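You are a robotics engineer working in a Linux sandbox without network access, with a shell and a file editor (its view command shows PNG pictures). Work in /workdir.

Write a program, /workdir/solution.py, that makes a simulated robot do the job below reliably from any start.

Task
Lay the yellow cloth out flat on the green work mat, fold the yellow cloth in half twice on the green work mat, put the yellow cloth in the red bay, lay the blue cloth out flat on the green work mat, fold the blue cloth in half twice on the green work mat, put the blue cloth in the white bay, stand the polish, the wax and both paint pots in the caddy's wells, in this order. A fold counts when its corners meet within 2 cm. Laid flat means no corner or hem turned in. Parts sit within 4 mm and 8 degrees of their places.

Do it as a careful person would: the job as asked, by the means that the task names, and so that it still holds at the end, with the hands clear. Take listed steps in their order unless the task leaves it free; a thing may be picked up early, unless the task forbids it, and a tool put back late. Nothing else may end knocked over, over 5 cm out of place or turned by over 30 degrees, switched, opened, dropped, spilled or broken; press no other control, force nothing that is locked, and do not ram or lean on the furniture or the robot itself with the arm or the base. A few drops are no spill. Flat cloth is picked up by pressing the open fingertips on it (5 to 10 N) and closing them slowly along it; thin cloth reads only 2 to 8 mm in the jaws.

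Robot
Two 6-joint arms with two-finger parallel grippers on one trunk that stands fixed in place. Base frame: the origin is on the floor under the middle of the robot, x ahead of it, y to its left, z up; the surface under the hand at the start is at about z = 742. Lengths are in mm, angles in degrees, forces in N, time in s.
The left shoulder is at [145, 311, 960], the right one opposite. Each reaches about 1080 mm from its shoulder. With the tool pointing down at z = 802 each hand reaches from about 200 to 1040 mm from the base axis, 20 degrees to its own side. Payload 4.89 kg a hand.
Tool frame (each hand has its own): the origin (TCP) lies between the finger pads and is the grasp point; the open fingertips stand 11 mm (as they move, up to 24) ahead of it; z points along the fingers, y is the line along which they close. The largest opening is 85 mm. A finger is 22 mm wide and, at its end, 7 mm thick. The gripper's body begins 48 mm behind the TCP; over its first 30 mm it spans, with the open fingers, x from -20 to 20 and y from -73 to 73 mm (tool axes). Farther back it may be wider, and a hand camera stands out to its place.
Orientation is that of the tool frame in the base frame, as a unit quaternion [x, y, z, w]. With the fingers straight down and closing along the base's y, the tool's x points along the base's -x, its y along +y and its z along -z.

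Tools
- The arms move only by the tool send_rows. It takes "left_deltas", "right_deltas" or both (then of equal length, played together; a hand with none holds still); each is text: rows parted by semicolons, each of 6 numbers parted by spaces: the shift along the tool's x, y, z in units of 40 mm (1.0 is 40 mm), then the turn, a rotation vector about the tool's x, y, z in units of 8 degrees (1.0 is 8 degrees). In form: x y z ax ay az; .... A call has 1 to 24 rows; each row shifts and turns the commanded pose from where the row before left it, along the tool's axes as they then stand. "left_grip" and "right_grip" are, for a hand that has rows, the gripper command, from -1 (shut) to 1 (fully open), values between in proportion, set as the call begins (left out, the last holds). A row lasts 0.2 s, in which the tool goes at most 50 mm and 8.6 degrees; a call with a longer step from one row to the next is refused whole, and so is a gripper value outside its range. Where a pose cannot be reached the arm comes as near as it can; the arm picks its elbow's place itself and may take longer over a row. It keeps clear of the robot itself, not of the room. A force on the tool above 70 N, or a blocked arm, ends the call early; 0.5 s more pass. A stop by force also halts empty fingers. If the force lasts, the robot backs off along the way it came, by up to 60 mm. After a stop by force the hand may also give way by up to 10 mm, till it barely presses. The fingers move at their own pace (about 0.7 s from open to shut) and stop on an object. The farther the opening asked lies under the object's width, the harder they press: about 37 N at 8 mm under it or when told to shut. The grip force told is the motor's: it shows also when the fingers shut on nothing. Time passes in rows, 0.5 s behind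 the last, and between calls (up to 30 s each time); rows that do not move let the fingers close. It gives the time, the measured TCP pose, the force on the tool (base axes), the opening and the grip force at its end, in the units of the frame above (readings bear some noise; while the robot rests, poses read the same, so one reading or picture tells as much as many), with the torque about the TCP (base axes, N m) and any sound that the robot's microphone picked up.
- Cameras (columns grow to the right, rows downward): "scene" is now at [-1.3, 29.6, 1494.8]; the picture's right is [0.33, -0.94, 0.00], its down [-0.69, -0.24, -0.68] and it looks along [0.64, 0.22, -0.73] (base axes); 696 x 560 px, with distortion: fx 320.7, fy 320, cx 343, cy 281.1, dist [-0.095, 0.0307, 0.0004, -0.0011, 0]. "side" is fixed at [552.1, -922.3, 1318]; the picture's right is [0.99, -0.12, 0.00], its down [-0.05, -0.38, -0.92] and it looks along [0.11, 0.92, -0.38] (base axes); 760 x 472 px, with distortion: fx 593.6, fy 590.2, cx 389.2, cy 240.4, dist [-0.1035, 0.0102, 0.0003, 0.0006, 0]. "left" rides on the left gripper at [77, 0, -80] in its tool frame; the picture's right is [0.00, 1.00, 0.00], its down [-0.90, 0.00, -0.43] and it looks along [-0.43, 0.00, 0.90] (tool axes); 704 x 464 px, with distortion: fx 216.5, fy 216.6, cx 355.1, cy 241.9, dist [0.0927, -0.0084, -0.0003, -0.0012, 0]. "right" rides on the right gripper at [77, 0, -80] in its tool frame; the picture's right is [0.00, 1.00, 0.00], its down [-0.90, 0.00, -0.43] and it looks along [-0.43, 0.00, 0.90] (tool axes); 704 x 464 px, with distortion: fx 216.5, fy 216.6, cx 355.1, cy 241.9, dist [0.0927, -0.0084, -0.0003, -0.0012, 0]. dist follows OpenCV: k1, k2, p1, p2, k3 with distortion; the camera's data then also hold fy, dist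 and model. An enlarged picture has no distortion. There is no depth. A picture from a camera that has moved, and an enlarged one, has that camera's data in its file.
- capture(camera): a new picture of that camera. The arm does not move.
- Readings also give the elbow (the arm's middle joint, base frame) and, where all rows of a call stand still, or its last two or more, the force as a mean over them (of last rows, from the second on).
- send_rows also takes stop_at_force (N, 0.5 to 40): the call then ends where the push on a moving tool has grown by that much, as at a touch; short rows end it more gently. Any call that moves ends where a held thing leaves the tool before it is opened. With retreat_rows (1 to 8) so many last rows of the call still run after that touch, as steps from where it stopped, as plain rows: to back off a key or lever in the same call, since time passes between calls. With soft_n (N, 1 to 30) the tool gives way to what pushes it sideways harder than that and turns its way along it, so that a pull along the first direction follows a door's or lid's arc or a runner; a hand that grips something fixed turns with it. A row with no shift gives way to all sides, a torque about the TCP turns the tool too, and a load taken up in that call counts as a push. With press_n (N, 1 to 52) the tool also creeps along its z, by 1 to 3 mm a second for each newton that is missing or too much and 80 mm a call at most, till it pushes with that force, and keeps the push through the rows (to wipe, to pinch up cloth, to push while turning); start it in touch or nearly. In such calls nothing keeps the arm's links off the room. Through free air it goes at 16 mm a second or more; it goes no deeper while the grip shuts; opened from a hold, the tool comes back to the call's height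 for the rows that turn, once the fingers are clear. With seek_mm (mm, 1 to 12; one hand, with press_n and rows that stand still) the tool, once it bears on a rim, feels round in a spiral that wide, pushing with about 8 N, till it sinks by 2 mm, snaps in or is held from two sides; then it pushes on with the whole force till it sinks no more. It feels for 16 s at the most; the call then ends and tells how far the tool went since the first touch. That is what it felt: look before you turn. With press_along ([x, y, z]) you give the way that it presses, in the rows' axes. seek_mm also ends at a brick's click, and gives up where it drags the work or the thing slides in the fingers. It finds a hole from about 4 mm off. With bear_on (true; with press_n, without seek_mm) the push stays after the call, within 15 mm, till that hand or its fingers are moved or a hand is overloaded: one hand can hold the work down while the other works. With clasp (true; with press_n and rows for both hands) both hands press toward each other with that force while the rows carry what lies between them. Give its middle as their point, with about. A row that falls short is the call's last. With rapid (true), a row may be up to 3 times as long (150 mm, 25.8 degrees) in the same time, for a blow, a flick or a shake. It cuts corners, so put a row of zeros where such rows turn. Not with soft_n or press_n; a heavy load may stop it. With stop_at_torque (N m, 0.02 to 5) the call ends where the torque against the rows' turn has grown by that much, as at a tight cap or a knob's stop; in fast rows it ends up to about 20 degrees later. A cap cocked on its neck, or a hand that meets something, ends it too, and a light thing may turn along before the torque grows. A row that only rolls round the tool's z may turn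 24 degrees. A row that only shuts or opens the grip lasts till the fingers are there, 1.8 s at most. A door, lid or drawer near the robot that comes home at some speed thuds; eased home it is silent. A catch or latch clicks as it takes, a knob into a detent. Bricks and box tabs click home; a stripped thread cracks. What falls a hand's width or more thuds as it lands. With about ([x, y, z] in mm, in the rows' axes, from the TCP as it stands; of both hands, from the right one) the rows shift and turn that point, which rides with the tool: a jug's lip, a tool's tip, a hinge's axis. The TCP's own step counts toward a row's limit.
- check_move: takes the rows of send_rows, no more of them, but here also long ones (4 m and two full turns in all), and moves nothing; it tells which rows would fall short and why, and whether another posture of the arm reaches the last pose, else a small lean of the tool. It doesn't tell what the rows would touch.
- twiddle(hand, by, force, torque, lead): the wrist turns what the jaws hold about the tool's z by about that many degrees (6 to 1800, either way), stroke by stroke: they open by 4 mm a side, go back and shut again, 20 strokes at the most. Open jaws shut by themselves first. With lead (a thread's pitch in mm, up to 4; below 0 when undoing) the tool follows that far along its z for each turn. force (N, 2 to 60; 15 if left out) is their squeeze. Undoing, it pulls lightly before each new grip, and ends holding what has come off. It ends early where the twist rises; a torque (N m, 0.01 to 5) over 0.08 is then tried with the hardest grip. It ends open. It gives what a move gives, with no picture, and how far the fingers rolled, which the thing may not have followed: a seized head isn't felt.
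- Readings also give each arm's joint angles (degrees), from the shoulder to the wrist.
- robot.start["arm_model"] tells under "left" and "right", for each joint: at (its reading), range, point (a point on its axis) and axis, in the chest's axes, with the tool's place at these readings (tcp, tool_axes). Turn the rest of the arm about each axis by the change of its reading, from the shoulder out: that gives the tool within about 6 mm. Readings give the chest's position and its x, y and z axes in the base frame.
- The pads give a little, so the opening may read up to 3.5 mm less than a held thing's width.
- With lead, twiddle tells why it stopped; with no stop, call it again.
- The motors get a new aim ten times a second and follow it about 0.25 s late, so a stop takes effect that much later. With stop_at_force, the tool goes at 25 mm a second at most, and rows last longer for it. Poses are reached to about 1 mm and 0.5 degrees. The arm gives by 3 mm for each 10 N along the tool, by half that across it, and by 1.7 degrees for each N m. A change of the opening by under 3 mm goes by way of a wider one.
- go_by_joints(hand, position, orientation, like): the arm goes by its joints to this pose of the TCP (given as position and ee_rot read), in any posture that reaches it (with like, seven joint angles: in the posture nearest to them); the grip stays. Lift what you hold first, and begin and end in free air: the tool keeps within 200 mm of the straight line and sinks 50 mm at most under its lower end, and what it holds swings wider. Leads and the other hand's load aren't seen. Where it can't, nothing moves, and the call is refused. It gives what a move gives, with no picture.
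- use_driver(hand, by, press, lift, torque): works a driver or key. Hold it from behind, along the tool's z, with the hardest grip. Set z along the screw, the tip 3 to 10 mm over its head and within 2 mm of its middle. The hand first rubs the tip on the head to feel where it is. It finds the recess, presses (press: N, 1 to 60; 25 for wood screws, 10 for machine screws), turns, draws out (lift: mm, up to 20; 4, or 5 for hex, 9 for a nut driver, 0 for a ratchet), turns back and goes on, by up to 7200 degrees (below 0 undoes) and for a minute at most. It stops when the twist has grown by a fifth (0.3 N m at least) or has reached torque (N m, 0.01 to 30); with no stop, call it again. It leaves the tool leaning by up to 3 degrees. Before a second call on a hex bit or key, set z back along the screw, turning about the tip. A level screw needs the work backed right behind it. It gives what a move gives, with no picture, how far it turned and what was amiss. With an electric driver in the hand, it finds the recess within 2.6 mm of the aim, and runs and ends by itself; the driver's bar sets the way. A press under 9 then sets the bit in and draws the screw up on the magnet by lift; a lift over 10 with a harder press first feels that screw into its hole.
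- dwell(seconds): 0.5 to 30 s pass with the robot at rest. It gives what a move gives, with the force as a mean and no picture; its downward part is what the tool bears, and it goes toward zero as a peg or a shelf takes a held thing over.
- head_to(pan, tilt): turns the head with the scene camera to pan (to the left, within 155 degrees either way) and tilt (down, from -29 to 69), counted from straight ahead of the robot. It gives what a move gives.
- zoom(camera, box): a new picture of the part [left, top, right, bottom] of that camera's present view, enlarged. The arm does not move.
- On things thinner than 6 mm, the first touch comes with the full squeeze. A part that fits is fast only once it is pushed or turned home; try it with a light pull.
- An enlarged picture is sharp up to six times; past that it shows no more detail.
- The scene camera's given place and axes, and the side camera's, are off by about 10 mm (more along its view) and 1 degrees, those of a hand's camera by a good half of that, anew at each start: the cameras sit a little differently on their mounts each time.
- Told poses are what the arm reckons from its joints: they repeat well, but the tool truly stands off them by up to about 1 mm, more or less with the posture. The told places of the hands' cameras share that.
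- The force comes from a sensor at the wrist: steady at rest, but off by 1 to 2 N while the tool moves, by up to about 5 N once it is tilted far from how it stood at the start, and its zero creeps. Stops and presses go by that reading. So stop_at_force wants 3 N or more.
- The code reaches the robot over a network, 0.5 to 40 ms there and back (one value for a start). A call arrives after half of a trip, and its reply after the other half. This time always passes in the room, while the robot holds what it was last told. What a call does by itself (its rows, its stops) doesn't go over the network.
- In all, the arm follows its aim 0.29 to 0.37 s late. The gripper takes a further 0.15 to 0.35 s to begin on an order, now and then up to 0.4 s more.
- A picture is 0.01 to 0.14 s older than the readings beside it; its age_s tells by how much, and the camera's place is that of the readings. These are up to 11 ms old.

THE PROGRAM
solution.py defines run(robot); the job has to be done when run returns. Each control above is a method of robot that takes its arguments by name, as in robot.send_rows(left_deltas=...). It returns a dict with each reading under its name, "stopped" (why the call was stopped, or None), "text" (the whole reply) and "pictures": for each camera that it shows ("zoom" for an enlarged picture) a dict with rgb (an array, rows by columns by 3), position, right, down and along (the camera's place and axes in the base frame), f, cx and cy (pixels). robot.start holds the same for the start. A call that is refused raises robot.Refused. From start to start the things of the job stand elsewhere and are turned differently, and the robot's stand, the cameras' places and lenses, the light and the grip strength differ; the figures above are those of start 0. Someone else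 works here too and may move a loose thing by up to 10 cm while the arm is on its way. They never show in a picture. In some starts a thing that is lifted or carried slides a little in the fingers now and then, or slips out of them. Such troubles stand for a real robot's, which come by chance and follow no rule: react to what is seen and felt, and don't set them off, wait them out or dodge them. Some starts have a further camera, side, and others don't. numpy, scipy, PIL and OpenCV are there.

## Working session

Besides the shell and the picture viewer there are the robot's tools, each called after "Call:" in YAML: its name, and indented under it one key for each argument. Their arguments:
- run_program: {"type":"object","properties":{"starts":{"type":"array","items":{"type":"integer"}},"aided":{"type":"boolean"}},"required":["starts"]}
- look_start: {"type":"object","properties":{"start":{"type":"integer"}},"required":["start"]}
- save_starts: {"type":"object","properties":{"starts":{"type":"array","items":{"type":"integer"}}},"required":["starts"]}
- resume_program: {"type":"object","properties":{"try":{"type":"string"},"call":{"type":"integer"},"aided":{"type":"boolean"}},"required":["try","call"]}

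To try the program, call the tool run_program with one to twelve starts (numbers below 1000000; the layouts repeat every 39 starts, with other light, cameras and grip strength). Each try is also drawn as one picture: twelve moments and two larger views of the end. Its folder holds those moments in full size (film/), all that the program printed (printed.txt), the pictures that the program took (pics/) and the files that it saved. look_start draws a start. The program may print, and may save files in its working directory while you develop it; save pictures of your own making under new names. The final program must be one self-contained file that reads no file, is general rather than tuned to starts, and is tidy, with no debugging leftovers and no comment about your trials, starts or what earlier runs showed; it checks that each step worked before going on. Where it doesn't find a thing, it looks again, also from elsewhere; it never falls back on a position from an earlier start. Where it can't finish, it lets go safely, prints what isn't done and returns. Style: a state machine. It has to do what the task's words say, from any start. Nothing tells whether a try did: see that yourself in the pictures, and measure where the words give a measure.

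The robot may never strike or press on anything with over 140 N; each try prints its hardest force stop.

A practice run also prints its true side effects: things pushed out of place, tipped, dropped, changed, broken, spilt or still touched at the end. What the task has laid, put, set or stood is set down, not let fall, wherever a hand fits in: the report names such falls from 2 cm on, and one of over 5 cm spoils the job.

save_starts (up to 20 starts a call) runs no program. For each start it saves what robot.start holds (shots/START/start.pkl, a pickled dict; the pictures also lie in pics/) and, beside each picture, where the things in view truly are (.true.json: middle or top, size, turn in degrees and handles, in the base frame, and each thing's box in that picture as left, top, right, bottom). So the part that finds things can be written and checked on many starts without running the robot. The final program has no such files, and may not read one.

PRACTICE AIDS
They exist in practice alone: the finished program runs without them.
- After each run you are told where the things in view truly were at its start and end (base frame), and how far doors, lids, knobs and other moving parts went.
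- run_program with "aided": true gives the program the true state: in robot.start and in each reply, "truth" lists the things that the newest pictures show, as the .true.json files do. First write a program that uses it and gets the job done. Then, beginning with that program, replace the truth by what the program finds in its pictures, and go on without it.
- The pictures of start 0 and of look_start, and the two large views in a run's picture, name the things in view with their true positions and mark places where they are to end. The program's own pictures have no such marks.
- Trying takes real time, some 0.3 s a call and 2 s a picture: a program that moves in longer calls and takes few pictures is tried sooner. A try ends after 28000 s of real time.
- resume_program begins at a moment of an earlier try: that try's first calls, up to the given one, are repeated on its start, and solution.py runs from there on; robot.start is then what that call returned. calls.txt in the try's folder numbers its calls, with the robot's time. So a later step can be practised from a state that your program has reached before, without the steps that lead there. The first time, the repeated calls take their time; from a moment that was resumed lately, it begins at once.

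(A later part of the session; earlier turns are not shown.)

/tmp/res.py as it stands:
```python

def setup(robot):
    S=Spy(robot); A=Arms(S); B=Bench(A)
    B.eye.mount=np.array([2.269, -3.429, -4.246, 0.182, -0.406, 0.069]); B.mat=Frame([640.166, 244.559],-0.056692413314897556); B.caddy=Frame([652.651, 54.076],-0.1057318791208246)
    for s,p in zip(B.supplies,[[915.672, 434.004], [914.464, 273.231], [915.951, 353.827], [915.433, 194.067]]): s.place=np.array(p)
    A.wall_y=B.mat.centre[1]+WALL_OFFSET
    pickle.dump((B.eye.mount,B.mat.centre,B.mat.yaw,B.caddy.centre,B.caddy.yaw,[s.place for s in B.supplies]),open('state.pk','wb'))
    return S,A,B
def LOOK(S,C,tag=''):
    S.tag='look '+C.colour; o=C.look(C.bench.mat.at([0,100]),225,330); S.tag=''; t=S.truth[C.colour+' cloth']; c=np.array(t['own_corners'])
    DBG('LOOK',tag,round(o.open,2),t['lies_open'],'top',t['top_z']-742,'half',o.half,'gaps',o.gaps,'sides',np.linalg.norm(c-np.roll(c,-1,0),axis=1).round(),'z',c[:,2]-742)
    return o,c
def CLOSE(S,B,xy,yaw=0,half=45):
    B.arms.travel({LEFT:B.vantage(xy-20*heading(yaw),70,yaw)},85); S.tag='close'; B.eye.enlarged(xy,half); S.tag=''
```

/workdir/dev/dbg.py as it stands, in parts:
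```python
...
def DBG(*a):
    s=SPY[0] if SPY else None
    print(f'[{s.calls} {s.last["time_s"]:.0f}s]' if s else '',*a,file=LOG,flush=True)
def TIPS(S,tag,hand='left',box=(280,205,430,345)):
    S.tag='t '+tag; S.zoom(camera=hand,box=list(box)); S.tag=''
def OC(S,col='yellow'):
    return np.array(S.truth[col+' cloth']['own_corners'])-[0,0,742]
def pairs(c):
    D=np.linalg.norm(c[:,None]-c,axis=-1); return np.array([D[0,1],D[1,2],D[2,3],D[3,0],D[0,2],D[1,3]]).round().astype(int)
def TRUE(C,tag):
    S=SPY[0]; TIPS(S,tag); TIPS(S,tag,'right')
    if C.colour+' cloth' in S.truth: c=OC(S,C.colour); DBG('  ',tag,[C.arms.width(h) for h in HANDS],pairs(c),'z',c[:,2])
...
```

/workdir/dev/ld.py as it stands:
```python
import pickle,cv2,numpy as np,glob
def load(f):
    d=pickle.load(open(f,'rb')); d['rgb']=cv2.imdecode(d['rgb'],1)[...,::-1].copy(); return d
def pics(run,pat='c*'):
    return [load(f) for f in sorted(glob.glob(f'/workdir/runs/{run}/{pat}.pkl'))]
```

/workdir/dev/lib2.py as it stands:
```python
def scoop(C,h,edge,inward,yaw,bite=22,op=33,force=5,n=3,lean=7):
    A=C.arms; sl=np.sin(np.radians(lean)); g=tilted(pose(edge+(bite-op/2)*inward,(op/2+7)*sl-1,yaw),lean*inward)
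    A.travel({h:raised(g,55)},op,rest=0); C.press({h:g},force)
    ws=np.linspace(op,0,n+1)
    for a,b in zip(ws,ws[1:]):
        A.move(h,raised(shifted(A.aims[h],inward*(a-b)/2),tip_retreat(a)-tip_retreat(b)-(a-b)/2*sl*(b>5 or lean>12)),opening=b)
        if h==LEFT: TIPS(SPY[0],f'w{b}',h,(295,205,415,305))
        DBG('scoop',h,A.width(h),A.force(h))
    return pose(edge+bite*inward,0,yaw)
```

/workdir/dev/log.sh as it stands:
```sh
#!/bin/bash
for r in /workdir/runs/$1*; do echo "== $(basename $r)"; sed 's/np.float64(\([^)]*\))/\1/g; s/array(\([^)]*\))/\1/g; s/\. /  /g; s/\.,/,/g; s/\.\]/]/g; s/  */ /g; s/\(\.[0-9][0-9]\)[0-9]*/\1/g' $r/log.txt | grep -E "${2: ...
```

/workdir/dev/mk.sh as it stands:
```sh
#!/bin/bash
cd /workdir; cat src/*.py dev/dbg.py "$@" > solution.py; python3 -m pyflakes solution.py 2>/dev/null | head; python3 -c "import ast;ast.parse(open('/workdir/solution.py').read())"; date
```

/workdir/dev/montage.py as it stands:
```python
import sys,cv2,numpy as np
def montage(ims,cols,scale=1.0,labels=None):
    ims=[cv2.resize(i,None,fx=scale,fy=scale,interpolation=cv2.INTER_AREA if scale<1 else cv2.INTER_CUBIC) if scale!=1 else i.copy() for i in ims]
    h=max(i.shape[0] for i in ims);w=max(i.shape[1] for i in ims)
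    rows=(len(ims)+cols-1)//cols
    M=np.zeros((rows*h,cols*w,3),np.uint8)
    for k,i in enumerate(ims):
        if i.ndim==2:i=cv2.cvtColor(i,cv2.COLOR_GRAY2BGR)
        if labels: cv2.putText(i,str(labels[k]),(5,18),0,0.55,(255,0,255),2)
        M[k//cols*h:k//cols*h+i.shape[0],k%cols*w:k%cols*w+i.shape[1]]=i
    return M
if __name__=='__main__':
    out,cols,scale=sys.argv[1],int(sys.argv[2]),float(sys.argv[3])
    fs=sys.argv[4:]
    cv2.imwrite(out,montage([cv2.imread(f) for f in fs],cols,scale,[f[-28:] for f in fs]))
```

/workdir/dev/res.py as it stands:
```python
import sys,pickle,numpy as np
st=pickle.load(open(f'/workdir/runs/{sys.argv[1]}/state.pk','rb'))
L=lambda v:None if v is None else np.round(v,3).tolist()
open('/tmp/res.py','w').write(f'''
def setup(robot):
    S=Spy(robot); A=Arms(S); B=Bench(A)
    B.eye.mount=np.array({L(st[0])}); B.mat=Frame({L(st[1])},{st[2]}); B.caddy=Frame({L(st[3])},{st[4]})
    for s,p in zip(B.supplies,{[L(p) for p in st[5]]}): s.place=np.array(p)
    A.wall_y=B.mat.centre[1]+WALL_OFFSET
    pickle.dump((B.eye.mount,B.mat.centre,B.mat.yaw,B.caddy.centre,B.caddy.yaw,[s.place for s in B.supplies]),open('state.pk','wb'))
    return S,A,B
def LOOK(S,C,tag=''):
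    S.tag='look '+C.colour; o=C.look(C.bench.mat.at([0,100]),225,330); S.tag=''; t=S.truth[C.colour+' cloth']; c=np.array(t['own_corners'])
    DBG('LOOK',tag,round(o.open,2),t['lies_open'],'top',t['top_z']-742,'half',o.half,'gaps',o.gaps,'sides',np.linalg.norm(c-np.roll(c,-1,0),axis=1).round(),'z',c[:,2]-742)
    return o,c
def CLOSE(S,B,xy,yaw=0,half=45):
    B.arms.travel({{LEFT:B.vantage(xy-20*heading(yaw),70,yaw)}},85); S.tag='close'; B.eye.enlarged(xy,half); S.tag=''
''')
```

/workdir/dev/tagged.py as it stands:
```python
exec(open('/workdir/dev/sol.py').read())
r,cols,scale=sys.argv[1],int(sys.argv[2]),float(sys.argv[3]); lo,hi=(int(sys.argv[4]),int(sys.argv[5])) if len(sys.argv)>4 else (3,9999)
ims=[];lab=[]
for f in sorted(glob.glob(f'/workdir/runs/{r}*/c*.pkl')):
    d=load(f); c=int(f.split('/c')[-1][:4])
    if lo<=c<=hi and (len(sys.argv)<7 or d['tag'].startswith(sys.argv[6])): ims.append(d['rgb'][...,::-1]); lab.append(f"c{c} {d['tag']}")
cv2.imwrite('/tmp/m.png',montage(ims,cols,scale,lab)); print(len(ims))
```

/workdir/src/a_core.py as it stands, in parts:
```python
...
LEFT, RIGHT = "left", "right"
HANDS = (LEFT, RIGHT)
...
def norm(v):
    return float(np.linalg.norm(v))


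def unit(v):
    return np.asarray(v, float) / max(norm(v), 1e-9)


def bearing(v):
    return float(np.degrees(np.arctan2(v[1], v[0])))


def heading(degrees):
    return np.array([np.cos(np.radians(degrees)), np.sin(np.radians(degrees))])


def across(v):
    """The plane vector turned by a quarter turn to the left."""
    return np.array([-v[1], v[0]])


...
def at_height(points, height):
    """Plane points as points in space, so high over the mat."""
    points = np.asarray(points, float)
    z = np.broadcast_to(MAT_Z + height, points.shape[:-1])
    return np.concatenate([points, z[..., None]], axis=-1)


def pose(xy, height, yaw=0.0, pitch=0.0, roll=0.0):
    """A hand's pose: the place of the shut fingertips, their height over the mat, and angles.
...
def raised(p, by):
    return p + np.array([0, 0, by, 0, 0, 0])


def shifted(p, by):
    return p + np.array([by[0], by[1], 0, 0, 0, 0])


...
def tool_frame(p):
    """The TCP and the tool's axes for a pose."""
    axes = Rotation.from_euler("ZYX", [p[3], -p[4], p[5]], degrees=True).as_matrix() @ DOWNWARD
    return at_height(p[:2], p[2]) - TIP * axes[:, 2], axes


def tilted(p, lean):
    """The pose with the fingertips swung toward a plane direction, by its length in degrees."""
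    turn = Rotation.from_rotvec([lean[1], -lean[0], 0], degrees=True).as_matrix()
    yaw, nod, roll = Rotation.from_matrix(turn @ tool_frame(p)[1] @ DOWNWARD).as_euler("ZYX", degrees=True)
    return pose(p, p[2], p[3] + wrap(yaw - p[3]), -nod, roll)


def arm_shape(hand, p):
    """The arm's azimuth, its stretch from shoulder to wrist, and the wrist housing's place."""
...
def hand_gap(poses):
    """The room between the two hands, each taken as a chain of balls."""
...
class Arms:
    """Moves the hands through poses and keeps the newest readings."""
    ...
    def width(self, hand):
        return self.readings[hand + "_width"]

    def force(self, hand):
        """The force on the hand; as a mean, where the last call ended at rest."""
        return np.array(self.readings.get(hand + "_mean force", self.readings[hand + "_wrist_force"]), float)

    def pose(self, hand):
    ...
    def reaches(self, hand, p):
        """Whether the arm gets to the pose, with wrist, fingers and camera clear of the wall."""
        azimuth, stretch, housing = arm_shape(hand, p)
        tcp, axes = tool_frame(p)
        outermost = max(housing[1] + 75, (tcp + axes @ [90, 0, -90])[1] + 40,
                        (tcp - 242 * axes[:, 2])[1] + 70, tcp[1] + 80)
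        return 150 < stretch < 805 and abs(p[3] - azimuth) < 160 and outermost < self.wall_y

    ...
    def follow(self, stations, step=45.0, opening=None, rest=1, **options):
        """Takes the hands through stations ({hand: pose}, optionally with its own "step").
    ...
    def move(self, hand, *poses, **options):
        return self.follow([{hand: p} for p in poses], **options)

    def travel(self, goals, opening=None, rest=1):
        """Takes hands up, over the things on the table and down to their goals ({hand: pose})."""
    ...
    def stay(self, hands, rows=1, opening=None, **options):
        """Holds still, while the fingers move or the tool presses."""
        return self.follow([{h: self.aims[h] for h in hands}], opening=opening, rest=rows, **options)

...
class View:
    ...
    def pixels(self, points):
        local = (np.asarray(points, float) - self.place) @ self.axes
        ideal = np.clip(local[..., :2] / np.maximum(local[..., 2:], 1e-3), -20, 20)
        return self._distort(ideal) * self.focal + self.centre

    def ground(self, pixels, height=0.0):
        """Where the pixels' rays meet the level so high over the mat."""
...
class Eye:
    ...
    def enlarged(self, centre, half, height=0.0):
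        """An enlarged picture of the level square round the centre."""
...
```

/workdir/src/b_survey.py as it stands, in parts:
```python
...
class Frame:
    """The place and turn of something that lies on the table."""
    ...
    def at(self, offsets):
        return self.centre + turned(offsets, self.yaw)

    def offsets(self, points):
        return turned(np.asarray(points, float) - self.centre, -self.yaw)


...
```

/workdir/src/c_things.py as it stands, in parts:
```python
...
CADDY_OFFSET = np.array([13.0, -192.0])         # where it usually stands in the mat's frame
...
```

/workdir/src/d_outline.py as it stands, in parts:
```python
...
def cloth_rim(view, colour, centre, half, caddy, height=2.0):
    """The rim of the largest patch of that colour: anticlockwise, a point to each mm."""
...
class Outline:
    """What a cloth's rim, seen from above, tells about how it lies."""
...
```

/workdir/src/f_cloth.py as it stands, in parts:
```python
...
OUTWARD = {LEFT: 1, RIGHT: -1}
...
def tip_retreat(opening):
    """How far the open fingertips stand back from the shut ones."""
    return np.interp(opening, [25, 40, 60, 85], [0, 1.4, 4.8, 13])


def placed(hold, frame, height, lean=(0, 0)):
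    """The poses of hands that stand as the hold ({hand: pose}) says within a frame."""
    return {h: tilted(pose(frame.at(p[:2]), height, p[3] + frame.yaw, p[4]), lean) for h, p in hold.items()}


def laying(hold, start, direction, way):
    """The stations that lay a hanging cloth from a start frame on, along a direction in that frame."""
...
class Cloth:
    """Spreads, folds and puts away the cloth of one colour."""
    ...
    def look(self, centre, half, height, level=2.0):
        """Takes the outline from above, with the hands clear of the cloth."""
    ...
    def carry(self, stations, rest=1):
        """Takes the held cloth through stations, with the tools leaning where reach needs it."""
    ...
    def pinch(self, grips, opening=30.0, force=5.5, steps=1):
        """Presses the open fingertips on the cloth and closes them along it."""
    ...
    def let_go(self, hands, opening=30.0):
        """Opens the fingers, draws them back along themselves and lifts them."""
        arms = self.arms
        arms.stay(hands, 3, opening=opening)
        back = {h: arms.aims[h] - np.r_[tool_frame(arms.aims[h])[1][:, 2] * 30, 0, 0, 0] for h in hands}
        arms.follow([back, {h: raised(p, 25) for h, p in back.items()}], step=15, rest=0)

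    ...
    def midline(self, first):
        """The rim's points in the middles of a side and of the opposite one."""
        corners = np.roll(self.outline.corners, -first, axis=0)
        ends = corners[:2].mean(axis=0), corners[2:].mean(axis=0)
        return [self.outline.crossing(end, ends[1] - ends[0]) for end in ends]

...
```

```bash
cd /workdir && cat > dev/e28.py <<'EOF'
def run(robot):
    S,A,B=setup(robot); C=Cloth(B,'yellow')
    o=C.look(B.mat.at([0,65]),190,260,4); k=o.corners; DBG(k.ravel(),o.sides,o.gaps,OC(S).ravel())
    yaw=bearing(k[1]-k[0]+k[2]-k[3]); X=heading(yaw); Y=across(X)
    A.move(LEFT,pose(k[1]+[60,-60],170,-165,8))
    gR=scoop(C,RIGHT,k[0]+2*heading(yaw+45),heading(yaw+45),yaw-45,lean=0,bite=20,op=32,force=6)
    A.move(RIGHT,tilted(raised(shifted(gR,2*X),45),40*X),step=10)
    box=(235,150,475,350); T=48; sT,cT=np.sin(np.radians(T)),np.cos(np.radians(T))
    def L(x,y,w,h=1): return tilted(pose(k[1]-x*X+(y+w/2*cT)*Y,h+(w/2+7)*sT-tip_retreat(w)*cT,yaw-180),T*Y)
    def rep(t): TIPS(S,t,LEFT,box); TIPS(S,t,RIGHT,(260,150,500,350)); DBG(t,round(hand_gap(A.aims)),A.width(LEFT),A.force(LEFT),OC(S).ravel())
    A.move(LEFT,L(40,-10,40,50),opening=40)
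    A.move(LEFT,L(68,-15,40,30),L(68,-15,40,3),step=10); rep('ready')
    A.move(LEFT,L(68,10,40),L(68,30,40),step=8); rep('in')
    A.follow([{LEFT:L(16,20,40),RIGHT:tilted(raised(shifted(gR,-8*X-8*Y),22),40*X)}],step=6); rep('traced')
    A.move(LEFT,L(16,20,20),opening=20); A.move(LEFT,L(16,20,4,3),opening=0); rep('shut')
    gL=k[1]-16*X+21*Y
    eR=k[3]+22*heading(yaw-45); eL=k[2]-16*X-21*Y; goal=k[2]
    def st(a):
        s=(1-np.cos(a))/2; h=10+90*np.sin(a); turn=-45+90*a/np.pi
        return {RIGHT:tilted(pose(gR[:2]+s*(eR-gR[:2]),h+1,yaw+turn),35*X),LEFT:tilted(pose(gL+s*(eL-gL),h,yaw-180+40*s),(10+38*np.cos(a))*Y),'step':14}
    A.follow([st(a) for a in np.radians([18,35,50,70,90])],rest=0); TRUE(C,'up'); DBG(OC(S).ravel(),A.force(LEFT),A.force(RIGHT))
    A.follow([st(a) for a in np.radians([110,130,150,165,180])],rest=2); TRUE(C,'over')
    A.follow([{LEFT:raised(A.aims[LEFT],4),RIGHT:A.aims[RIGHT]}],opening=16,rest=2)
    C.let_go(HANDS,16)
    o=C.look(goal-60*X-60*Y,150,220,6); DBG('fold2',o.sides,o.gaps,OC(S).ravel(),pairs(OC(S)))
    CLOSE(S,B,goal,-60,60)
EOF
dev/mk.sh /tmp/res.py dev/lib2.py dev/e28.py
```

```text
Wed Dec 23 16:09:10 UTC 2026
```

Call:
resume_program:
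  try: "037_start3"
  call: 131
  aided: true

```text
start 3: the program ran to its end; ended at 284 s after 41 calls; force stops 0; side effects: none; picture: runs/050_start3/film.png
truly, at the start (base frame, mm): yellow cloth middle [577.0, 703.0, 756.0], its own corners [[480.0, 740.0, 741.0], [544.0, 689.0, 741.0], [641.0, 622.0, 741.0], [671.0, 777.0, 742.0]], 30% lying open; green work mat top [640.0, 245.0, 742.0], turned -90.0 degrees; red bay top [539.0, 53.0, 746.0], turned -90.0 degrees; blue cloth middle [812.0, 651.0, 760.0], its own corners [[738.0, 684.0, 742.0], [803.0, 614.0, 740.0], [829.0, 606.0, 799.0], [817.0, 724.0, 741.0]], 25% lying open; white bay top [767.0, 53.0, 746.0], turned -90.0 degrees; polish bottle middle [688.0, 466.0, 786.0], turned -144.0 degrees; wax tin middle [761.0, 314.0, 760.0], turned 63.0 degrees; paint pot middle [783.0, 449.0, 762.0], turned 24.0 degrees; paint pot middle [746.0, 232.0, 762.0], turned 134.0 degrees; polishing caddy middle [653.0, 53.0, 752.0], turned -90.0 degrees; instruction sheet middle [535.0, -200.0, 750.0], its own corners [[423.0, -138.0, 750.0], [438.0, -285.0, 750.0], [647.0, -263.0, 750.0], [632.0, -116.0, 750.0]], 100% lying open
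truly, at the end (base frame, mm): yellow cloth middle [597.0, 312.0, 743.0], its own corners [[654.0, 436.0, 754.0], [656.0, 189.0, 748.0], [657.0, 188.0, 743.0], [656.0, 435.0, 746.0]], 50% lying open; green work mat top [640.0, 245.0, 742.0], turned -90.0 degrees; red bay top [539.0, 53.0, 746.0], turned -90.0 degrees; blue cloth middle [812.0, 651.0, 760.0], its own corners [[738.0, 684.0, 742.0], [803.0, 614.0, 740.0], [829.0, 606.0, 799.0], [817.0, 724.0, 741.0]], 25% lying open; white bay top [767.0, 53.0, 746.0], turned -90.0 degrees; polish bottle middle [915.0, 434.0, 784.0], turned -144.0 degrees; wax tin middle [914.0, 274.0, 758.0], turned 62.0 degrees; paint pot middle [916.0, 354.0, 760.0], turned 24.0 degrees; paint pot middle [916.0, 194.0, 760.0], turned 134.0 degrees; instruction sheet middle [535.0, -200.0, 750.0], its own corners [[423.0, -138.0, 750.0], [438.0, -285.0, 750.0], [647.0, -263.0, 750.0], [632.0, -116.0, 750.0]], 100% lying open; polishing caddy middle [653.0, 53.0, 752.0], turned -90.0 degrees; parts scale tare button middle [729.0, -355.0, 769.0], slid to -0.0 (shut 0.0, open 2.0)
truly, parts that move: parts scale tare button slides from 0 (shut) to 2 (open) mm: -0 at the start, -0 to -0 on the way, -0 at the end
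```

```bash
cd /workdir && dev/log.sh 050 . 250; rm -f /tmp/m.png && python3 dev/tagged.py 050 4 0.55 26
```

```text
== 050_start3
[3 230s] [534.2 181.2 661.2 184.1 659.3 435.8 532.8 438.6] [127 251.7 126.5 257.4] [2.7 2.8 0.6 2.6] [656 434 12 658 187 6 658 186 1 657 434 4]
[10 248s] scoop right 19.1 [-0.3 -0.2 6.6]
[11 249s] scoop right 8.7 [-0.5 -0.7 6.8]
[12 250s] scoop right 0.0 [-1.1 -1.5 6.5]
[15 256s] TEXT ['left hand out of reach, approached as far as the arm can: row 4 (row 4: the arm would meet the other arm; short by 5.0 mm and 0.0 degrees)']
[15 256s] SHORT left [ 593.2 182.4 22.1 -180 -0 -48 ] [ 5.1 1.3 28.9 -0 -0.3 0.1]
[17 256s] ready 1 40.5 [ 0.8 -1 1.1] [656 433 12 656 187 6 658 185 1 657 433 4]
[18 257s] TEXT ['left hand out of reach, approached as far as the arm can: row 1 (row 1: the arm would meet the other arm; short by 7.0 mm and 0.0 degrees)']
[18 257s] SHORT left [ 593.2 227.4 20.1 -180 -0 -48 ] [ 5.7 -42.6 29.8 -0 -0.3 0.1]
[20 257s] in 1 40.5 [ 0.5 -0.8 1 ] [656 433 12 656 187 6 658 185 1 657 433 4]
[23 260s] traced 35 40.5 [-1.2 -1.3 4.7] [656 433 12 657 187 4 658 185 1 657 433 4]
[27 264s] shut 38 0.0 [ 0.6 -0.2 1.7] [656 433 12 657 187 6 658 185 1 657 433 4]
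[30 267s] up [0.0, 0.0] [246 5 248 8 248 246] z [12 6 1 4]
[30 267s] [656 433 12 657 187 6 658 185 1 657 433 4] [ 0.6 -0.6 0.5] [1.1 2.7 0.4]
[33 271s] over [0.0, 0.0] [247 5 248 8 249 246] z [12 6 1 4]
[39 281s] fold2 [124.4 247.8 127 255 ] [5.3 2.7 2.1 1 ] [654 436 12 656 189 6 657 188 1 656 435 4] [247 5 247 8 248 246]Traceback (most recent call last):
  File "/workdir/dev/tagged.py", line 2, in <module>
    r,cols,scale=sys.argv[1],int(sys.argv[2]),float(sys.argv[3]); lo,hi=(int(sys.argv[4]),int(sys.argv[5])) if len(sys.argv)>4 else (3,9999)
                                                                                              ~~~~~~~~^^^
IndexError: list index out of range
```

View /tmp/m.png

```text
The path /tmp/m.png does not exist. Please provide a valid path.
```

```bash
cd /workdir && cat src/b_survey.py src/c_things.py | grep -nE "^[A-Z_]+ =|^def |^class " ; sed -n '/^def colour_mask/,/^def largest/p' src/*.py; cat > dev/e29.py <<'EOF'
LEDGE_WAY=((0,152,0,25),(1,150,0,.7),(12,132,0,14),(27,112,0,14),(62,88,12,16),(112,50,30,16),(147,21,30,16),(162,12,30,10))
def run(robot):
    S,A,B=setup(robot); C=Cloth(B,'yellow'); K=B.caddy
    LOOK(S,C)
    right,left=C.midline(0); frame=Frame((right+left)/2,bearing(left-right)-90)
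    grips={h:pose(e-12*OUTWARD[h]*unit(left-right),0,frame.yaw-90) for h,e in ((LEFT,left),(RIGHT,right))}
    hold={h:pose(frame.offsets(p[:2]),0,p[3]-frame.yaw,p[4]) for h,p in grips.items()}
    way=laying(hold,Frame(K.at([95+47,60+norm(left-right)/2]),K.yaw),[-1,0],LEDGE_WAY)
    for s in way: s[RIGHT]=raised(s[RIGHT],np.interp(s[RIGHT][2],[12,112],[24,0]))
    C.pinch(grips); C.carry([{**placed(hold,frame,152),'step':16}],rest=0); C.carry(way); C.let_go([LEFT])
    X=heading(K.yaw); Y=across(X)
    H0=A.aims[RIGHT].copy(); A.move(RIGHT,tilted(pose(H0,H0[2],K.yaw-90),45*X))
    c=K.at([35,185]); A.travel({LEFT:pose(c+[110,30],220)},85); S.tag='look'; v=B.eye.enlarged(c,170); S.tag=''
    o=Outline(cloth_rim(v,'yellow',c,250,K,4)); k=o.corners.copy()
    k[1]=v.ground(v.pixels(at_height(k[1],4)),23); DBG(k.ravel(),o.sides,o.gaps,OC(S).ravel(),pairs(OC(S)),K.offsets(k[1]))
    box=(235,150,475,350); T=48; sT,cT=np.sin(np.radians(T)),np.cos(np.radians(T)); al=15; D=heading(K.yaw+90+al)
    def L(p,w,h): return tilted(pose(p+w/2*cT*D,h+(w/2+7)*sT-tip_retreat(w)*cT,K.yaw+al),T*D)
    def rep(t): TIPS(S,t,LEFT,box); DBG(t,round(hand_gap(A.aims)),A.width(LEFT),A.force(LEFT),OC(S).ravel())
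    q=K.offsets(k[1]); g=K.at([q[0]-15,min(q[1]+17,77)])
    A.travel({LEFT:L(g-28*D,42,40)},42)
    A.move(LEFT,L(g-28*D,42,5.5),step=10); rep('ready')
    A.move(LEFT,L(g,42,5.5),step=6); rep('in')
    A.move(LEFT,L(g,42,17),step=6); rep('up')
    A.stay([LEFT],1,opening=0); rep('shut')
    T0=A.aims[LEFT].copy(); u=unit(k[2]-k[3]); n=across(u)
    eR=k[3]+13*u-12*n; eL=k[2]-15*u-18*n; goal=k[2]
    def st(a):
        s=(1-np.cos(a))/2; h=13+27*(1-s)+73*np.sin(a); b=al*np.cos(a); t=9+39*np.cos(a)
        return {RIGHT:tilted(pose(H0[:2]+s*(eR-H0[:2]),h,K.yaw-90+np.degrees(a)),45*X),LEFT:tilted(pose(T0[:2]+s*(eL-T0[:2]),h,K.yaw+b),t*heading(K.yaw+90+b)-10*np.sin(a)*X),'step':14}
    DBG([round(hand_gap({h:st(a)[h] for h in HANDS})) for a in np.radians(range(0,181,20))])
    A.follow([st(a) for a in np.radians([18,35,50,70,90])],rest=0); TRUE(C,'up'); DBG(OC(S).ravel(),A.force(LEFT),A.force(RIGHT))
    A.follow([st(a) for a in np.radians([110,130,150,165,180])],rest=2); TRUE(C,'over')
    A.follow([{h:raised(A.aims[h],4) for h in HANDS}],opening=16,rest=2)
    C.let_go(HANDS,16)
    o=C.look(goal-60*X-60*Y,150,220,6); DBG('fold2',o.sides,o.gaps,OC(S).ravel(),pairs(OC(S)))
    CLOSE(S,B,goal,-60,60)
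EOF
dev/mk.sh /tmp/res.py dev/e29.py; cat dev/sol.py; python3 - <<'EOF'
exec(open('/workdir/dev/sol.py').read())
X=np.array([1.,0]);Y=np.array([0,1.])
for al in (10,15,25):
  for pit in (10,18):
    r=[]
    for a in np.radians(range(0,181,20)):
        s=(1-np.cos(a))/2; h=13+27*(1-s)+73*np.sin(a); b=al*np.cos(a); t=9+39*np.cos(a)
        r.append(round(hand_gap({RIGHT:tilted(pose([636,126+s*222],h,-90+np.degrees(a)),45*X),LEFT:tilted(pose([733,140+s*202],h,b),t*heading(90+b)-pit*np.sin(a)*X)})))
    print(al,pit,r)
EOF
```

```text
5:HUES = {"red": (-18, 18, 0.45), "yellow": (38, 80, 0.5), "green": (100, 168, 0.14),
7:MAT_COLOUR = np.array([0.74, 1.0, 0.86])
10:def colour_mask(rgb, colour, strictness=1.0):
16:def balanced(rgb):
25:def grid(centre, half, pitch):
32:def largest_patch(mask):
37:def peak(profiles):
46:class Frame:
59:def find_mat(view):
72:def mat_edge_pixels(view, mat, reach):
93:def calibrate(pictures, mat):
117:POLISH = Kind("polish", 16.5, 88.0, 9.7, 30.0, "blue", 35.0)
118:WAX = Kind("wax", 22.0, 36.0, 22.0, 20.0, "green", 14.0)
119:POT = Kind("paint pot", 12.5, 40.0, 11.4, 20.0, "teal", 24.0)
121:CADDY_OFFSET = np.array([13.0, -192.0])         # where it usually stands in the mat's frame
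122:CADDY_HALF = np.array([202.0, 88.0])
124:BAYS = {"yellow": np.array([-114.0, 0.0]), "blue": np.array([114.0, 0.0])}
125:BAY_HALF = 83.0
126:WELLS = ((POLISH, 58.5), (WAX, -56.3), (POT, -13.8), (POT, 19.1))
129:def ring_score(image, radius):
142:def disc_mean(values, radius):
147:def supply_score(view, kind, points, pitch):
166:def summit(score, points, pitch):
173:def find_supply(views, kind, centre, half, pitch, taken=()):
183:def find_well(view, kind, near, half):
192:def find_caddy(view, near):
def colour_mask(rgb, colour, strictness=1.0):
    hue, saturation, value = cv2.split(cv2.cvtColor(rgb.astype(np.float32), cv2.COLOR_RGB2HSV))
    low, high, least = HUES[colour]
    return ((hue - low) % 360 < high - low) & (saturation > least * strictness) & (value > 25)


def balanced(rgb):
    """The picture without its colour cast, judged by the mat."""
    mat = rgb[colour_mask(rgb, "green")]
    if len(mat) < 2000:
        return rgb.astype(np.float32)
    seen = np.median(mat, axis=0)
    return (rgb * (MAT_COLOUR * seen[1] / seen)).astype(np.float32)


def grid(centre, half, pitch):
    """Plane points round a centre: rows go along x, columns along y."""
    half = np.broadcast_to(half, 2)
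    axes = [c + pitch * np.arange(-int(h / pitch), int(h / pitch) + 1) for c, h in zip(centre, half)]
    return np.stack(np.meshgrid(*axes, indexing="ij"), axis=-1)


def largest_patch(mask):
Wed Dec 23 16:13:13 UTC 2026
import glob,sys
sys.path.insert(0,'/workdir/dev')
exec(''.join(open(f).read() for f in sorted(glob.glob('/workdir/src/*.py'))))
from ld import *
from montage import montage
import os,pickle,json,time
np.set_printoptions(suppress=True, precision=1, linewidth=200)
def runs(p): return sorted([r for r in os.listdir('/workdir/runs') if r.startswith(p)],key=lambda r:(r[:3],int(r.split('start')[1].split('_')[0])))
def truth0(n):
    T={};pots=[]
    for f in glob.glob(f'/workdir/shots/{n%39}/pics/*.true.json'):
        J=json.load(open(f)); J=J if isinstance(J,list) else J.get('things',J)
        for t in J:
            T[t['name']]=t
            if t['name']=='paint pot' and t['centre'] not in [p['centre'] for p in pots]: pots.append(t)
    T['pots']=pots
    return T
def draw_outline(view,colour,centre,half=230,truth=None,scale=1.0,height=2.0):
    g=grid(centre,half,1/scale); im=view.sample(at_height(g,height))[...,::-1].copy()
    P=lambda q:(int(round((q[1]-g[0,0,1])*scale)),int(round((q[0]-g[0,0,0])*scale)))
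    rim=cloth_rim(view,colour,centre,half+60,Frame(np.add(truth['green work mat']['top'][:2],CADDY_OFFSET)),height); o=None
    if rim is not None:
        o=Outline(rim)
        for v in o.vertices:
            cv2.line(im,P(v.place-3*v.inward),P(v.place-12*v.inward),(0,0,255),1)
            cv2.putText(im,f'{v.corner*9.9:.0f}',P(v.place-20*v.inward+[4,-5]),0,.4,(255,255,255),1)
    if truth:
        for c in truth[colour+' cloth']['own_corners']: cv2.circle(im,P(c),4,(255,0,255),1)
    return im,o
10 10 [26, 30, 31, 26, 21, 19, 20, 22, 23, 18]
10 18 [26, 35, 40, 40, 39, 37, 36, 33, 28, 18]
15 10 [35, 38, 37, 29, 22, 19, 22, 27, 29, 26]
15 18 [35, 43, 46, 43, 39, 37, 37, 38, 35, 26]
25 10 [53, 54, 49, 36, 23, 19, 26, 37, 44, 42]
25 18 [53, 59, 57, 50, 41, 37, 41, 47, 49, 42]
```

Call:
resume_program:
  try: "037_start3"
  call: 113
  aided: true

```text
start 3: the program ran to its end; ended at 268 s after 43 calls; force stops 0; side effects: none; picture: runs/051_start3/film.png
truly, at the start (base frame, mm): yellow cloth middle [577.0, 703.0, 756.0], its own corners [[480.0, 740.0, 741.0], [544.0, 689.0, 741.0], [641.0, 622.0, 741.0], [671.0, 777.0, 742.0]], 30% lying open; green work mat top [640.0, 245.0, 742.0], turned -90.0 degrees; red bay top [539.0, 53.0, 746.0], turned -90.0 degrees; blue cloth middle [812.0, 651.0, 760.0], its own corners [[738.0, 684.0, 742.0], [803.0, 614.0, 740.0], [829.0, 606.0, 799.0], [817.0, 724.0, 741.0]], 25% lying open; white bay top [767.0, 53.0, 746.0], turned -90.0 degrees; polish bottle middle [688.0, 466.0, 786.0], turned -144.0 degrees; wax tin middle [761.0, 314.0, 760.0], turned 63.0 degrees; paint pot middle [783.0, 449.0, 762.0], turned 24.0 degrees; paint pot middle [746.0, 232.0, 762.0], turned 134.0 degrees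; polishing caddy middle [653.0, 53.0, 752.0], turned -90.0 degrees; instruction sheet middle [535.0, -200.0, 750.0], its own corners [[423.0, -138.0, 750.0], [438.0, -285.0, 750.0], [647.0, -263.0, 750.0], [632.0, -116.0, 750.0]], 100% lying open
truly, at the end (base frame, mm): yellow cloth middle [680.0, 301.0, 745.0], its own corners [[742.0, 356.0, 746.0], [743.0, 357.0, 748.0], [741.0, 354.0, 755.0], [741.0, 354.0, 745.0]], 26% lying open; green work mat top [640.0, 245.0, 742.0], turned -90.0 degrees; red bay top [539.0, 53.0, 746.0], turned -90.0 degrees; blue cloth middle [812.0, 651.0, 760.0], its own corners [[738.0, 684.0, 742.0], [803.0, 614.0, 740.0], [829.0, 606.0, 799.0], [817.0, 724.0, 741.0]], 25% lying open; white bay top [767.0, 53.0, 746.0], turned -90.0 degrees; polish bottle middle [915.0, 434.0, 784.0], turned -144.0 degrees; wax tin middle [914.0, 274.0, 758.0], turned 62.0 degrees; paint pot middle [916.0, 354.0, 760.0], turned 24.0 degrees; paint pot middle [916.0, 194.0, 760.0], turned 134.0 degrees; instruction sheet middle [535.0, -200.0, 750.0], its own corners [[423.0, -138.0, 750.0], [438.0, -285.0, 750.0], [647.0, -263.0, 750.0], [632.0, -116.0, 750.0]], 100% lying open; polishing caddy middle [653.0, 53.0, 752.0], turned -90.0 degrees; parts scale tare button middle [729.0, -355.0, 769.0], slid to -0.0 (shut 0.0, open 2.0)
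truly, parts that move: parts scale tare button slides from 0 (shut) to 2 (open) mm: -0 at the start, -0 to -0 on the way, -0 at the end; desk lamp switch slides from 0 (shut) to 2 (open) mm: -0 at the start, -0 to -0 on the way, -0 at the end
```

```bash
cd /workdir && dev/log.sh 051 . 250; rm -f /tmp/m.png && python3 dev/tagged.py 051 4 0.55 5 999
```

```text
== 051_start3
[3 198s] LOOK 1.03 0.97 top 12.0 half [128.4 129 ] gaps [5.4 0 0.8 6.7] sides [245 250 244 251] z [12 1 10 1]
[12 216s] shut ('l', 436, 0, 1.3, 5.31, 2.1) ('r', 723, 0, 1.0, 6.11, 1.6)
[20 234s] [617.7 95.8 746.1 124.6 744.5 362.5 619.4 366 ] [131.6 247.2 125.2 270.2] [16.2 3 2.3 0.7] [741 360 11 743 122 27 742 123 16 742 359 4] [239 11 236 7 237 238] [93.3 70.6]
[23 239s] ready 53 42.3 [ 0.5 -0.7 1.3] [741 360 11 744 122 26 742 123 16 742 359 4]
[25 241s] in 28 42.3 [ 0.9 -1.1 1.3] [741 360 11 744 124 31 742 127 16 742 359 4]
[27 242s] up 31 42.3 [ 0.3 -0.9 0.6] [741 360 11 742 130 38 742 127 27 742 359 4]
[29 243s] shut 31 2.1 [ 0.3 -1 0.7] [741 360 11 740 138 45 739 137 45 742 359 4]
[29 243s] [31, 34, 33, 27, 20, 18, 21, 26, 28, 25]
[32 249s] up [2.1, 1.6] [148 2 154 8 149 152] z [ 12 108 109 4]
[32 249s] [740 355 12 741 243 108 739 242 109 741 354 4] [ 1 -0.7 0.6] [1.3 1.7 0.7]
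[36 255s] over [2.1, 1.6] [14 3 22 9 15 21] z [12 22 24 3]
[41 264s] fold2 [130.7 125.8 131.4 126.4] [2.3 2.7 4.4 1.6] [742 356 4 743 357 6 741 354 13 741 354 3] [ 2 8 10 2 9 5]
11
```

View /tmp/m.png

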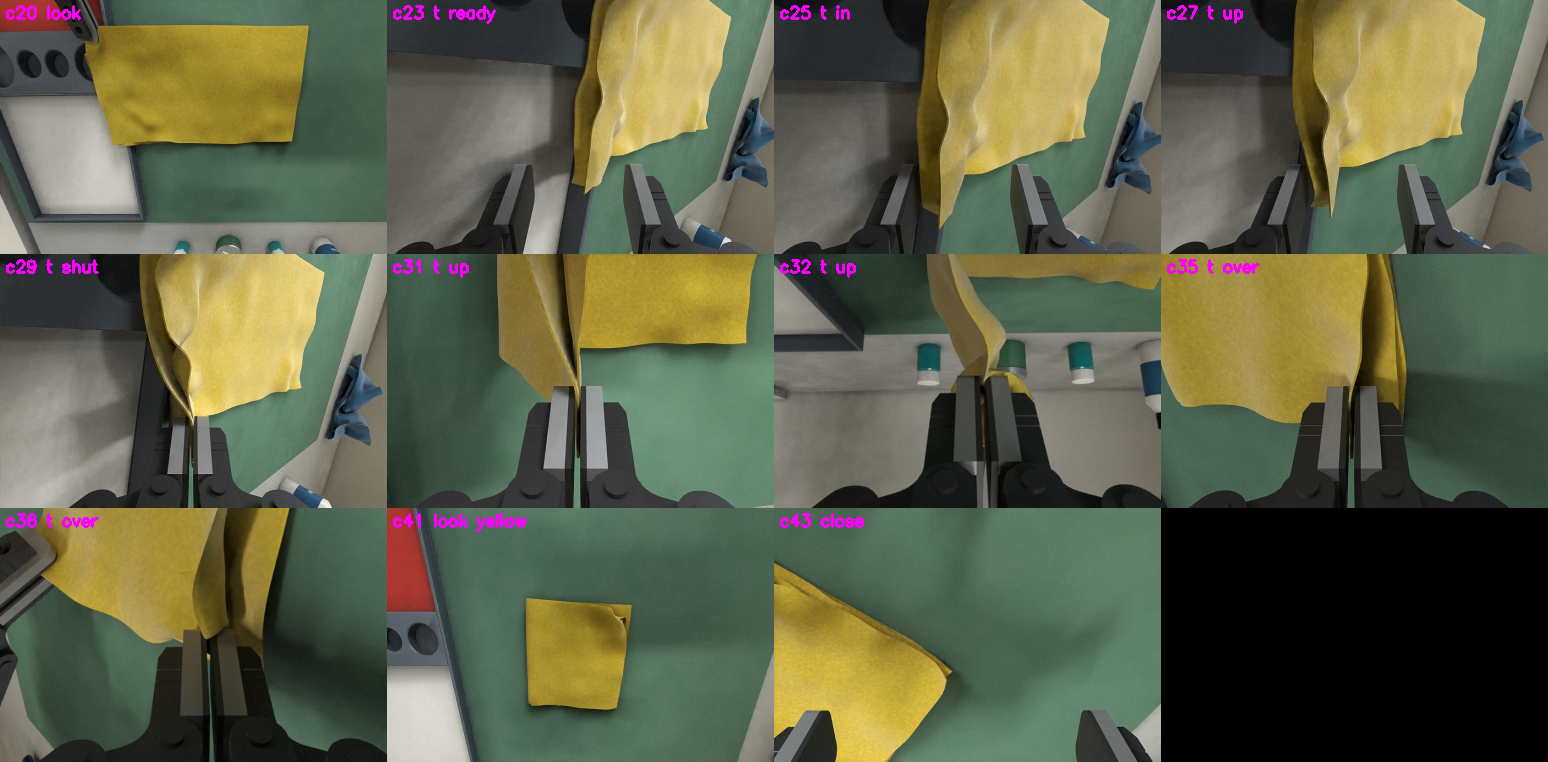

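```bash
cd /workdir && python3 - <<'EOF'
exec(open('/workdir/dev/sol.py').read())
X=np.array([1.,0]);Y=np.array([0,1.])
A=Arms.__new__(Arms)
for m in [(490,95),(490,195),(490,295),(540,145),(540,245),(590,195),(640,45),(640,195),(640,245),(690,195),(740,145)]:
    K=Frame(np.add(m,CADDY_OFFSET),0); A.wall_y=m[1]+545
    out=[]
    for hx in (-50,70,95,125,150):
        H=tilted(pose(K.at([hx-112,68]),36,-90),45*X); He=tilted(pose(K.at([hx-112,290]),13,90),45*X)
        wx=(tool_frame(H)[0]-242*tool_frame(H)[1][:,2])[0]
        best=None
        for al,t in [(15,48),(0,48),(0,42),(-10,48),(-10,42),(-10,36),(-20,48),(-20,42),(-20,36),(-30,42),(-30,36)]:
            D=heading(90+al); T=tilted(pose(K.at([hx-15,77])-14*D,25,al),t*D); T2=tilted(pose(K.at([hx-15,77])+14*D,25,al),t*D)
            if A.reaches(LEFT,T): best=(al,t,round(arm_shape(LEFT,T)[1]),round(min(hand_gap({LEFT:T,RIGHT:H}),hand_gap({LEFT:T2,RIGHT:H})))); break
        out.append((hx,int(wx),int(A.reaches(RIGHT,H))+2*int(A.reaches(RIGHT,He)),best))
    print(m,[o for o in out if o[1]>280])
EOF
cat src/c_things.py | sed -n '/^def find_well/,$p'
```

```text
(490, 95) [(95, 297, 3, (15, 48, 783, 25)), (125, 327, 3, (15, 48, 802, 25)), (150, 352, 3, (0, 48, 780, -1))]
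(490, 195) [(95, 297, 3, (15, 48, 707, 25)), (125, 327, 3, (15, 48, 729, 25)), (150, 352, 3, (15, 48, 748, 25))]
(490, 295) [(95, 297, 3, (15, 48, 638, 25)), (125, 327, 3, (15, 48, 662, 25)), (150, 352, 3, (15, 48, 682, 25))]
(540, 145) [(70, 322, 3, (15, 48, 762, 25)), (95, 347, 3, (15, 48, 779, 25)), (125, 377, 3, (15, 48, 801, 25)), (150, 402, 3, (0, 48, 776, -1))]
(540, 245) [(70, 322, 3, (15, 48, 691, 25)), (95, 347, 3, (15, 48, 710, 25)), (125, 377, 3, (15, 48, 733, 25)), (150, 402, 3, (15, 48, 753, 25))]
(590, 195) [(70, 372, 3, (15, 48, 763, 25)), (95, 397, 3, (15, 48, 782, 25)), (125, 427, 3, (15, 48, 805, 25)), (150, 452, 3, (0, 48, 777, -1))]
(640, 45) [(-50, 302, 3, (0, 48, 790, -1)), (70, 422, 3, (-10, 36, 800, -17)), (95, 447, 3, (-20, 42, 799, -28)), (125, 477, 3, (-30, 42, 785, -37)), (150, 502, 3, (-30, 42, 802, -37))]
(640, 195) [(-50, 302, 3, (15, 48, 711, 25)), (70, 422, 3, (15, 48, 801, 25)), (95, 447, 3, (0, 48, 773, -1)), (125, 477, 3, (0, 48, 796, -1)), (150, 502, 3, (0, 42, 801, -3))]
(640, 245) [(-50, 302, 3, (15, 48, 676, 25)), (70, 422, 3, (15, 48, 769, 25)), (95, 447, 3, (15, 48, 790, 25)), (125, 477, 3, (0, 48, 764, -1)), (150, 502, 3, (0, 48, 784, -1))]
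(690, 195) [(-50, 352, 3, (15, 48, 748, 25)), (70, 472, 3, (0, 48, 793, -1)), (95, 497, 3, (0, 42, 797, -3)), (125, 527, 3, (-10, 48, 798, -17)), (150, 552, 3, (-10, 36, 797, -17))]
(740, 145) [(-50, 402, 3, (0, 48, 776, -1)), (70, 522, 3, (-10, 36, 804, -17)), (95, 547, 3, (-20, 42, 800, -28)), (125, 577, 3, (-30, 42, 790, -37)), (150, 602, 3, None)]
def find_well(view, kind, near, half):
    """The mouth of the empty well for that kind."""
    pitch = 0.5
    points = grid(near, half + kind.radius + 5, pitch)
    score = ring_score(view.sample(at_height(points, CADDY_TOP - 1)), (kind.radius + 1) / pitch)
    score[np.linalg.norm(points - near, axis=-1) > half] = 0
    return summit(score, points, pitch) if score.max() > 0.2 else None


def find_caddy(view, near):
    """The frame of the caddy with its wells empty: roughly by the red bay, then by the wells."""
    points = grid(near.at(BAYS["yellow"]), 220, 2.0)
    red = colour_mask(view.sample(at_height(points, CADDY_TOP / 2)), "red")
    red = cv2.morphologyEx(red.astype(np.uint8), cv2.MORPH_OPEN, np.ones((3, 3))) > 0
    bay = largest_patch(disc_mean(red, 25) > 0.01) & red
    if bay.sum() < 300:
        return None
    centre, _, angle = cv2.minAreaRect(points[bay].astype(np.float32))
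    yaw = near.yaw + wrap(angle - near.yaw, 90)
    rough = Frame(centre - turned(BAYS["yellow"], yaw), yaw)
    wells = [find_well(view, kind, rough.at([0, y]), 15) for kind, y in WELLS[:2]]
    if wells[0] is None or wells[1] is None:
        return None
    yaw = bearing(wells[0] - wells[1]) - 90
    caddy = Frame(wells[0] - turned([0, WELLS[0][1]], yaw), yaw)
    return caddy if norm(caddy.at([0, WELLS[1][1]]) - wells[1]) < 4 else None
```

```bash
cd /workdir && python3 - <<'EOF'
exec(open('/workdir/dev/sol.py').read())
X=np.array([1.,0]);Y=np.array([0,1.])
A=Arms.__new__(Arms)
m=(740,145); K=Frame(np.add(m,CADDY_OFFSET),0); A.wall_y=m[1]+545; hx=70
for al,t in [(15,48),(0,48),(-10,42),(-20,48),(-20,42),(-30,48)]:
    D=heading(90+al); Ts=[tilted(pose(K.at([hx-14,77])+d*D,h,al),t*D) for d,h in((-14,25),(14,25),(14,38))]
    print(al,t,round(arm_shape(LEFT,Ts[0])[1]),[(hd,round(min(hand_gap({LEFT:T,RIGHT:tilted(pose(K.at([hx-112,68]),36,-90),45*heading(hd))}) for T in Ts))) for hd in (0,-15,-30,-45,-60)],
      'far cam',round(min(hand_gap({LEFT:tilted(pose(T,T[2],al-180),t*D),RIGHT:tilted(pose(K.at([hx-112,68]),36,-90),45*X)}) for T in Ts)),round(arm_shape(LEFT,Ts[0])[0]))
EOF
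grep -E "^(1[3-9]|2[0-9]|3[0-9]) " runs/051_start3/trace.txt | cut -c1-170; cat src/b_survey.py | sed -n '/^class Frame/,/^def find_mat/p'
```

```text
15 48 913 [(0, 25), (-15, 31), (-30, 36), (-45, 38), (-60, 37)] far cam 45 -29
0 48 865 [(0, 0), (-15, 6), (-30, 10), (-45, 14), (-60, 15)] far cam 35 -31
-10 42 816 [(0, -17), (-15, -12), (-30, -9), (-45, -6), (-60, -5)] far cam 25 -31
-20 48 790 [(0, -30), (-15, -26), (-30, -23), (-45, -20), (-60, -22)] far cam 16 -32
-20 42 782 [(0, -27), (-15, -25), (-30, -22), (-45, -21), (-60, -23)] far cam 17 -31
-30 48 751 [(0, -39), (-15, -38), (-30, -36), (-45, -35), (-60, -53)] far cam -11 -33
13 218.3 l 10 [   0.     0.  -153.4] {} -> [608.9 438.6 151.9] F [0.5, -1.7, -0.1] m - w 2.1 
13 218.3 r 10 [  -1.1    1.4 -152.2] {} -> [606.4 207.2 150. ] F [0.5, 2.1, -0.2] m - w 1.6 
14 223.8 l 24 [-80.2  51.   81.8] {} -> [670.8 356.7  46.6] F [-0.1, -0.6, -1.4] m - w 2.1 
14 223.8 r 24 [-81.9  53.7  73.3] {} -> [670.7 126.5  58.9] F [1.6, 2.7, 1.6] m - w 1.6 
15 225.7 l 6 [  0.  -62.3   7.9] {} -> [620.8 356.9   9.4] F [0.2, -0.8, -0.6] m - w 2.1 
15 225.7 r 6 [  0.  -57.7   0. ] {} -> [621.1 126.5  30.6] F [1.5, 2.7, 1.2] m - w 1.6 
16 227.3 l 3 [0. 0. 0.] {'left_grip': -0.2941176470588235} -> [620.8 356.9   9.4] F [-0.1, -0.3, -0.9] m -0.74 w 29.9 
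17 228.7 l 4 [  0.   12.5 -51.6] {} -> [606.3 357.2  60. ] F [-0.4, -0.6, -1.7] m - w 29.9 
18 229.9 r 3 [ 0.  -6.3  0.4] {} -> [616.2 126.6  26.7] F [1.6, 1.9, 0.8] m - w 1.6 
19 234.2 l 18 [-176.9  127.8 -114.8] {'left_grip': 1.0} -> [797.5 268.9 220.6] F [-0.3, -0.5, 0.1] m - w 84.9 
21 237.1 l 11 [  77.1 -227.9   84.9] {'left_grip': -0.0117647058823529} -> [737.8  98.4  52.9] F [0.8, -1.0, 1.4] m - w 42.3 
22 238.7 l 5 [  0.  -25.6  23.1] {} -> [738.2  98.9  18.3] F [0.5, -0.7, 1.3] m - w 42.3 
24 240.6 l 6 [ 0.  18.7 20.8] {} -> [731.3 125.4  18.3] F [0.9, -1.1, 1.3] m - w 42.3 
26 241.9 l 3 [ 0.   8.5 -7.7] {} -> [731.3 125.7  29.5] F [0.3, -0.9, 0.6] m - w 42.3 
28 243.4 l 1 [0. 0. 0.] {'left_grip': -1.0} -> [731.3 125.6  29.6] F [0.2, -1.0, 0.9] m 0.7 w 2.1 
30 248.9 l 24 [-14.  142.5   2. ] {} -> [731.5 239.6  99.1] F [1.0, -0.7, 0.6] m - w 2.1 
30 248.9 r 24 [ 42.8 125.4 -45.5] {} -> [616.  240.   90.2] F [1.3, 1.7, 0.7] m - w 1.6 
33 254.4 l 24 [  6.9 139.8  63.9] {} -> [731.2 355.   10.1] F [0.2, -1.2, 0.2] m - w 2.1 
33 254.4 r 24 [-19.3 134.7  61.1] {} -> [615.7 354.1   4. ] F [1.5, 1.4, 2.5] m - w 1.6 
34 255.2 l 1 [0. 0. 0.] {} -> [731.2 354.9  10.1] F [0.2, -1.2, 0.3] m 0.24 w 2.1 
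34 255.2 r 1 [0. 0. 0.] {} -> [615.7 354.    3.7] F [2.2, 2.0, 3.3] m 3.14 w 1.6 
37 256.6 l 3 [ 0.  -2.  -3.5] {'left_grip': -0.6235294117647059, 'right_grip': -0.6235294117647059} -> [731.2 354.8  13.3] F [0.3, -1.2, -0.1] m -0.18 w 16.1 
37 256.6 r 3 [ 0.  -2.8 -2.8] {'left_grip': -0.6235294117647059, 'right_grip': -0.6235294117647059} -> [615.4 353.8   7.2] F [1.8, 2.6, 0.3] m 0.33 w 16.3 
38 257.8 l 3 [0. 0. 0.] {'left_grip': -0.6235294117647059, 'right_grip': -0.6235294117647059} -> [731.2 354.8  13.3] F [-0.1, -1.0, -0.5] m -0.12 w 16.1 
38 257.8 r 3 [0. 0. 0.] {'left_grip': -0.6235294117647059, 'right_grip': -0.6235294117647059} -> [615.5 353.8   7.3] F [2.0, 2.5, 0.5] m 0.39 w 16.3 
39 259.2 l 4 [  0.  -12.5 -51.6] {} -> [735.3 369.5  64.2] F [0.0, -0.7, -0.6] m - w 16.1 
39 259.2 r 4 [  0.  -17.7 -47.7] {} -> [593.6 354.   53.5] F [2.2, 2.6, 0.7] m - w 16.3 
class Frame:
    """The place and turn of something that lies on the table."""

    def __init__(self, centre, yaw=0.0):
        self.centre, self.yaw = np.array(centre, float), float(yaw)

    def at(self, offsets):
        return self.centre + turned(offsets, self.yaw)

    def offsets(self, points):
        return turned(np.asarray(points, float) - self.centre, -self.yaw)


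def find_mat(view):
```

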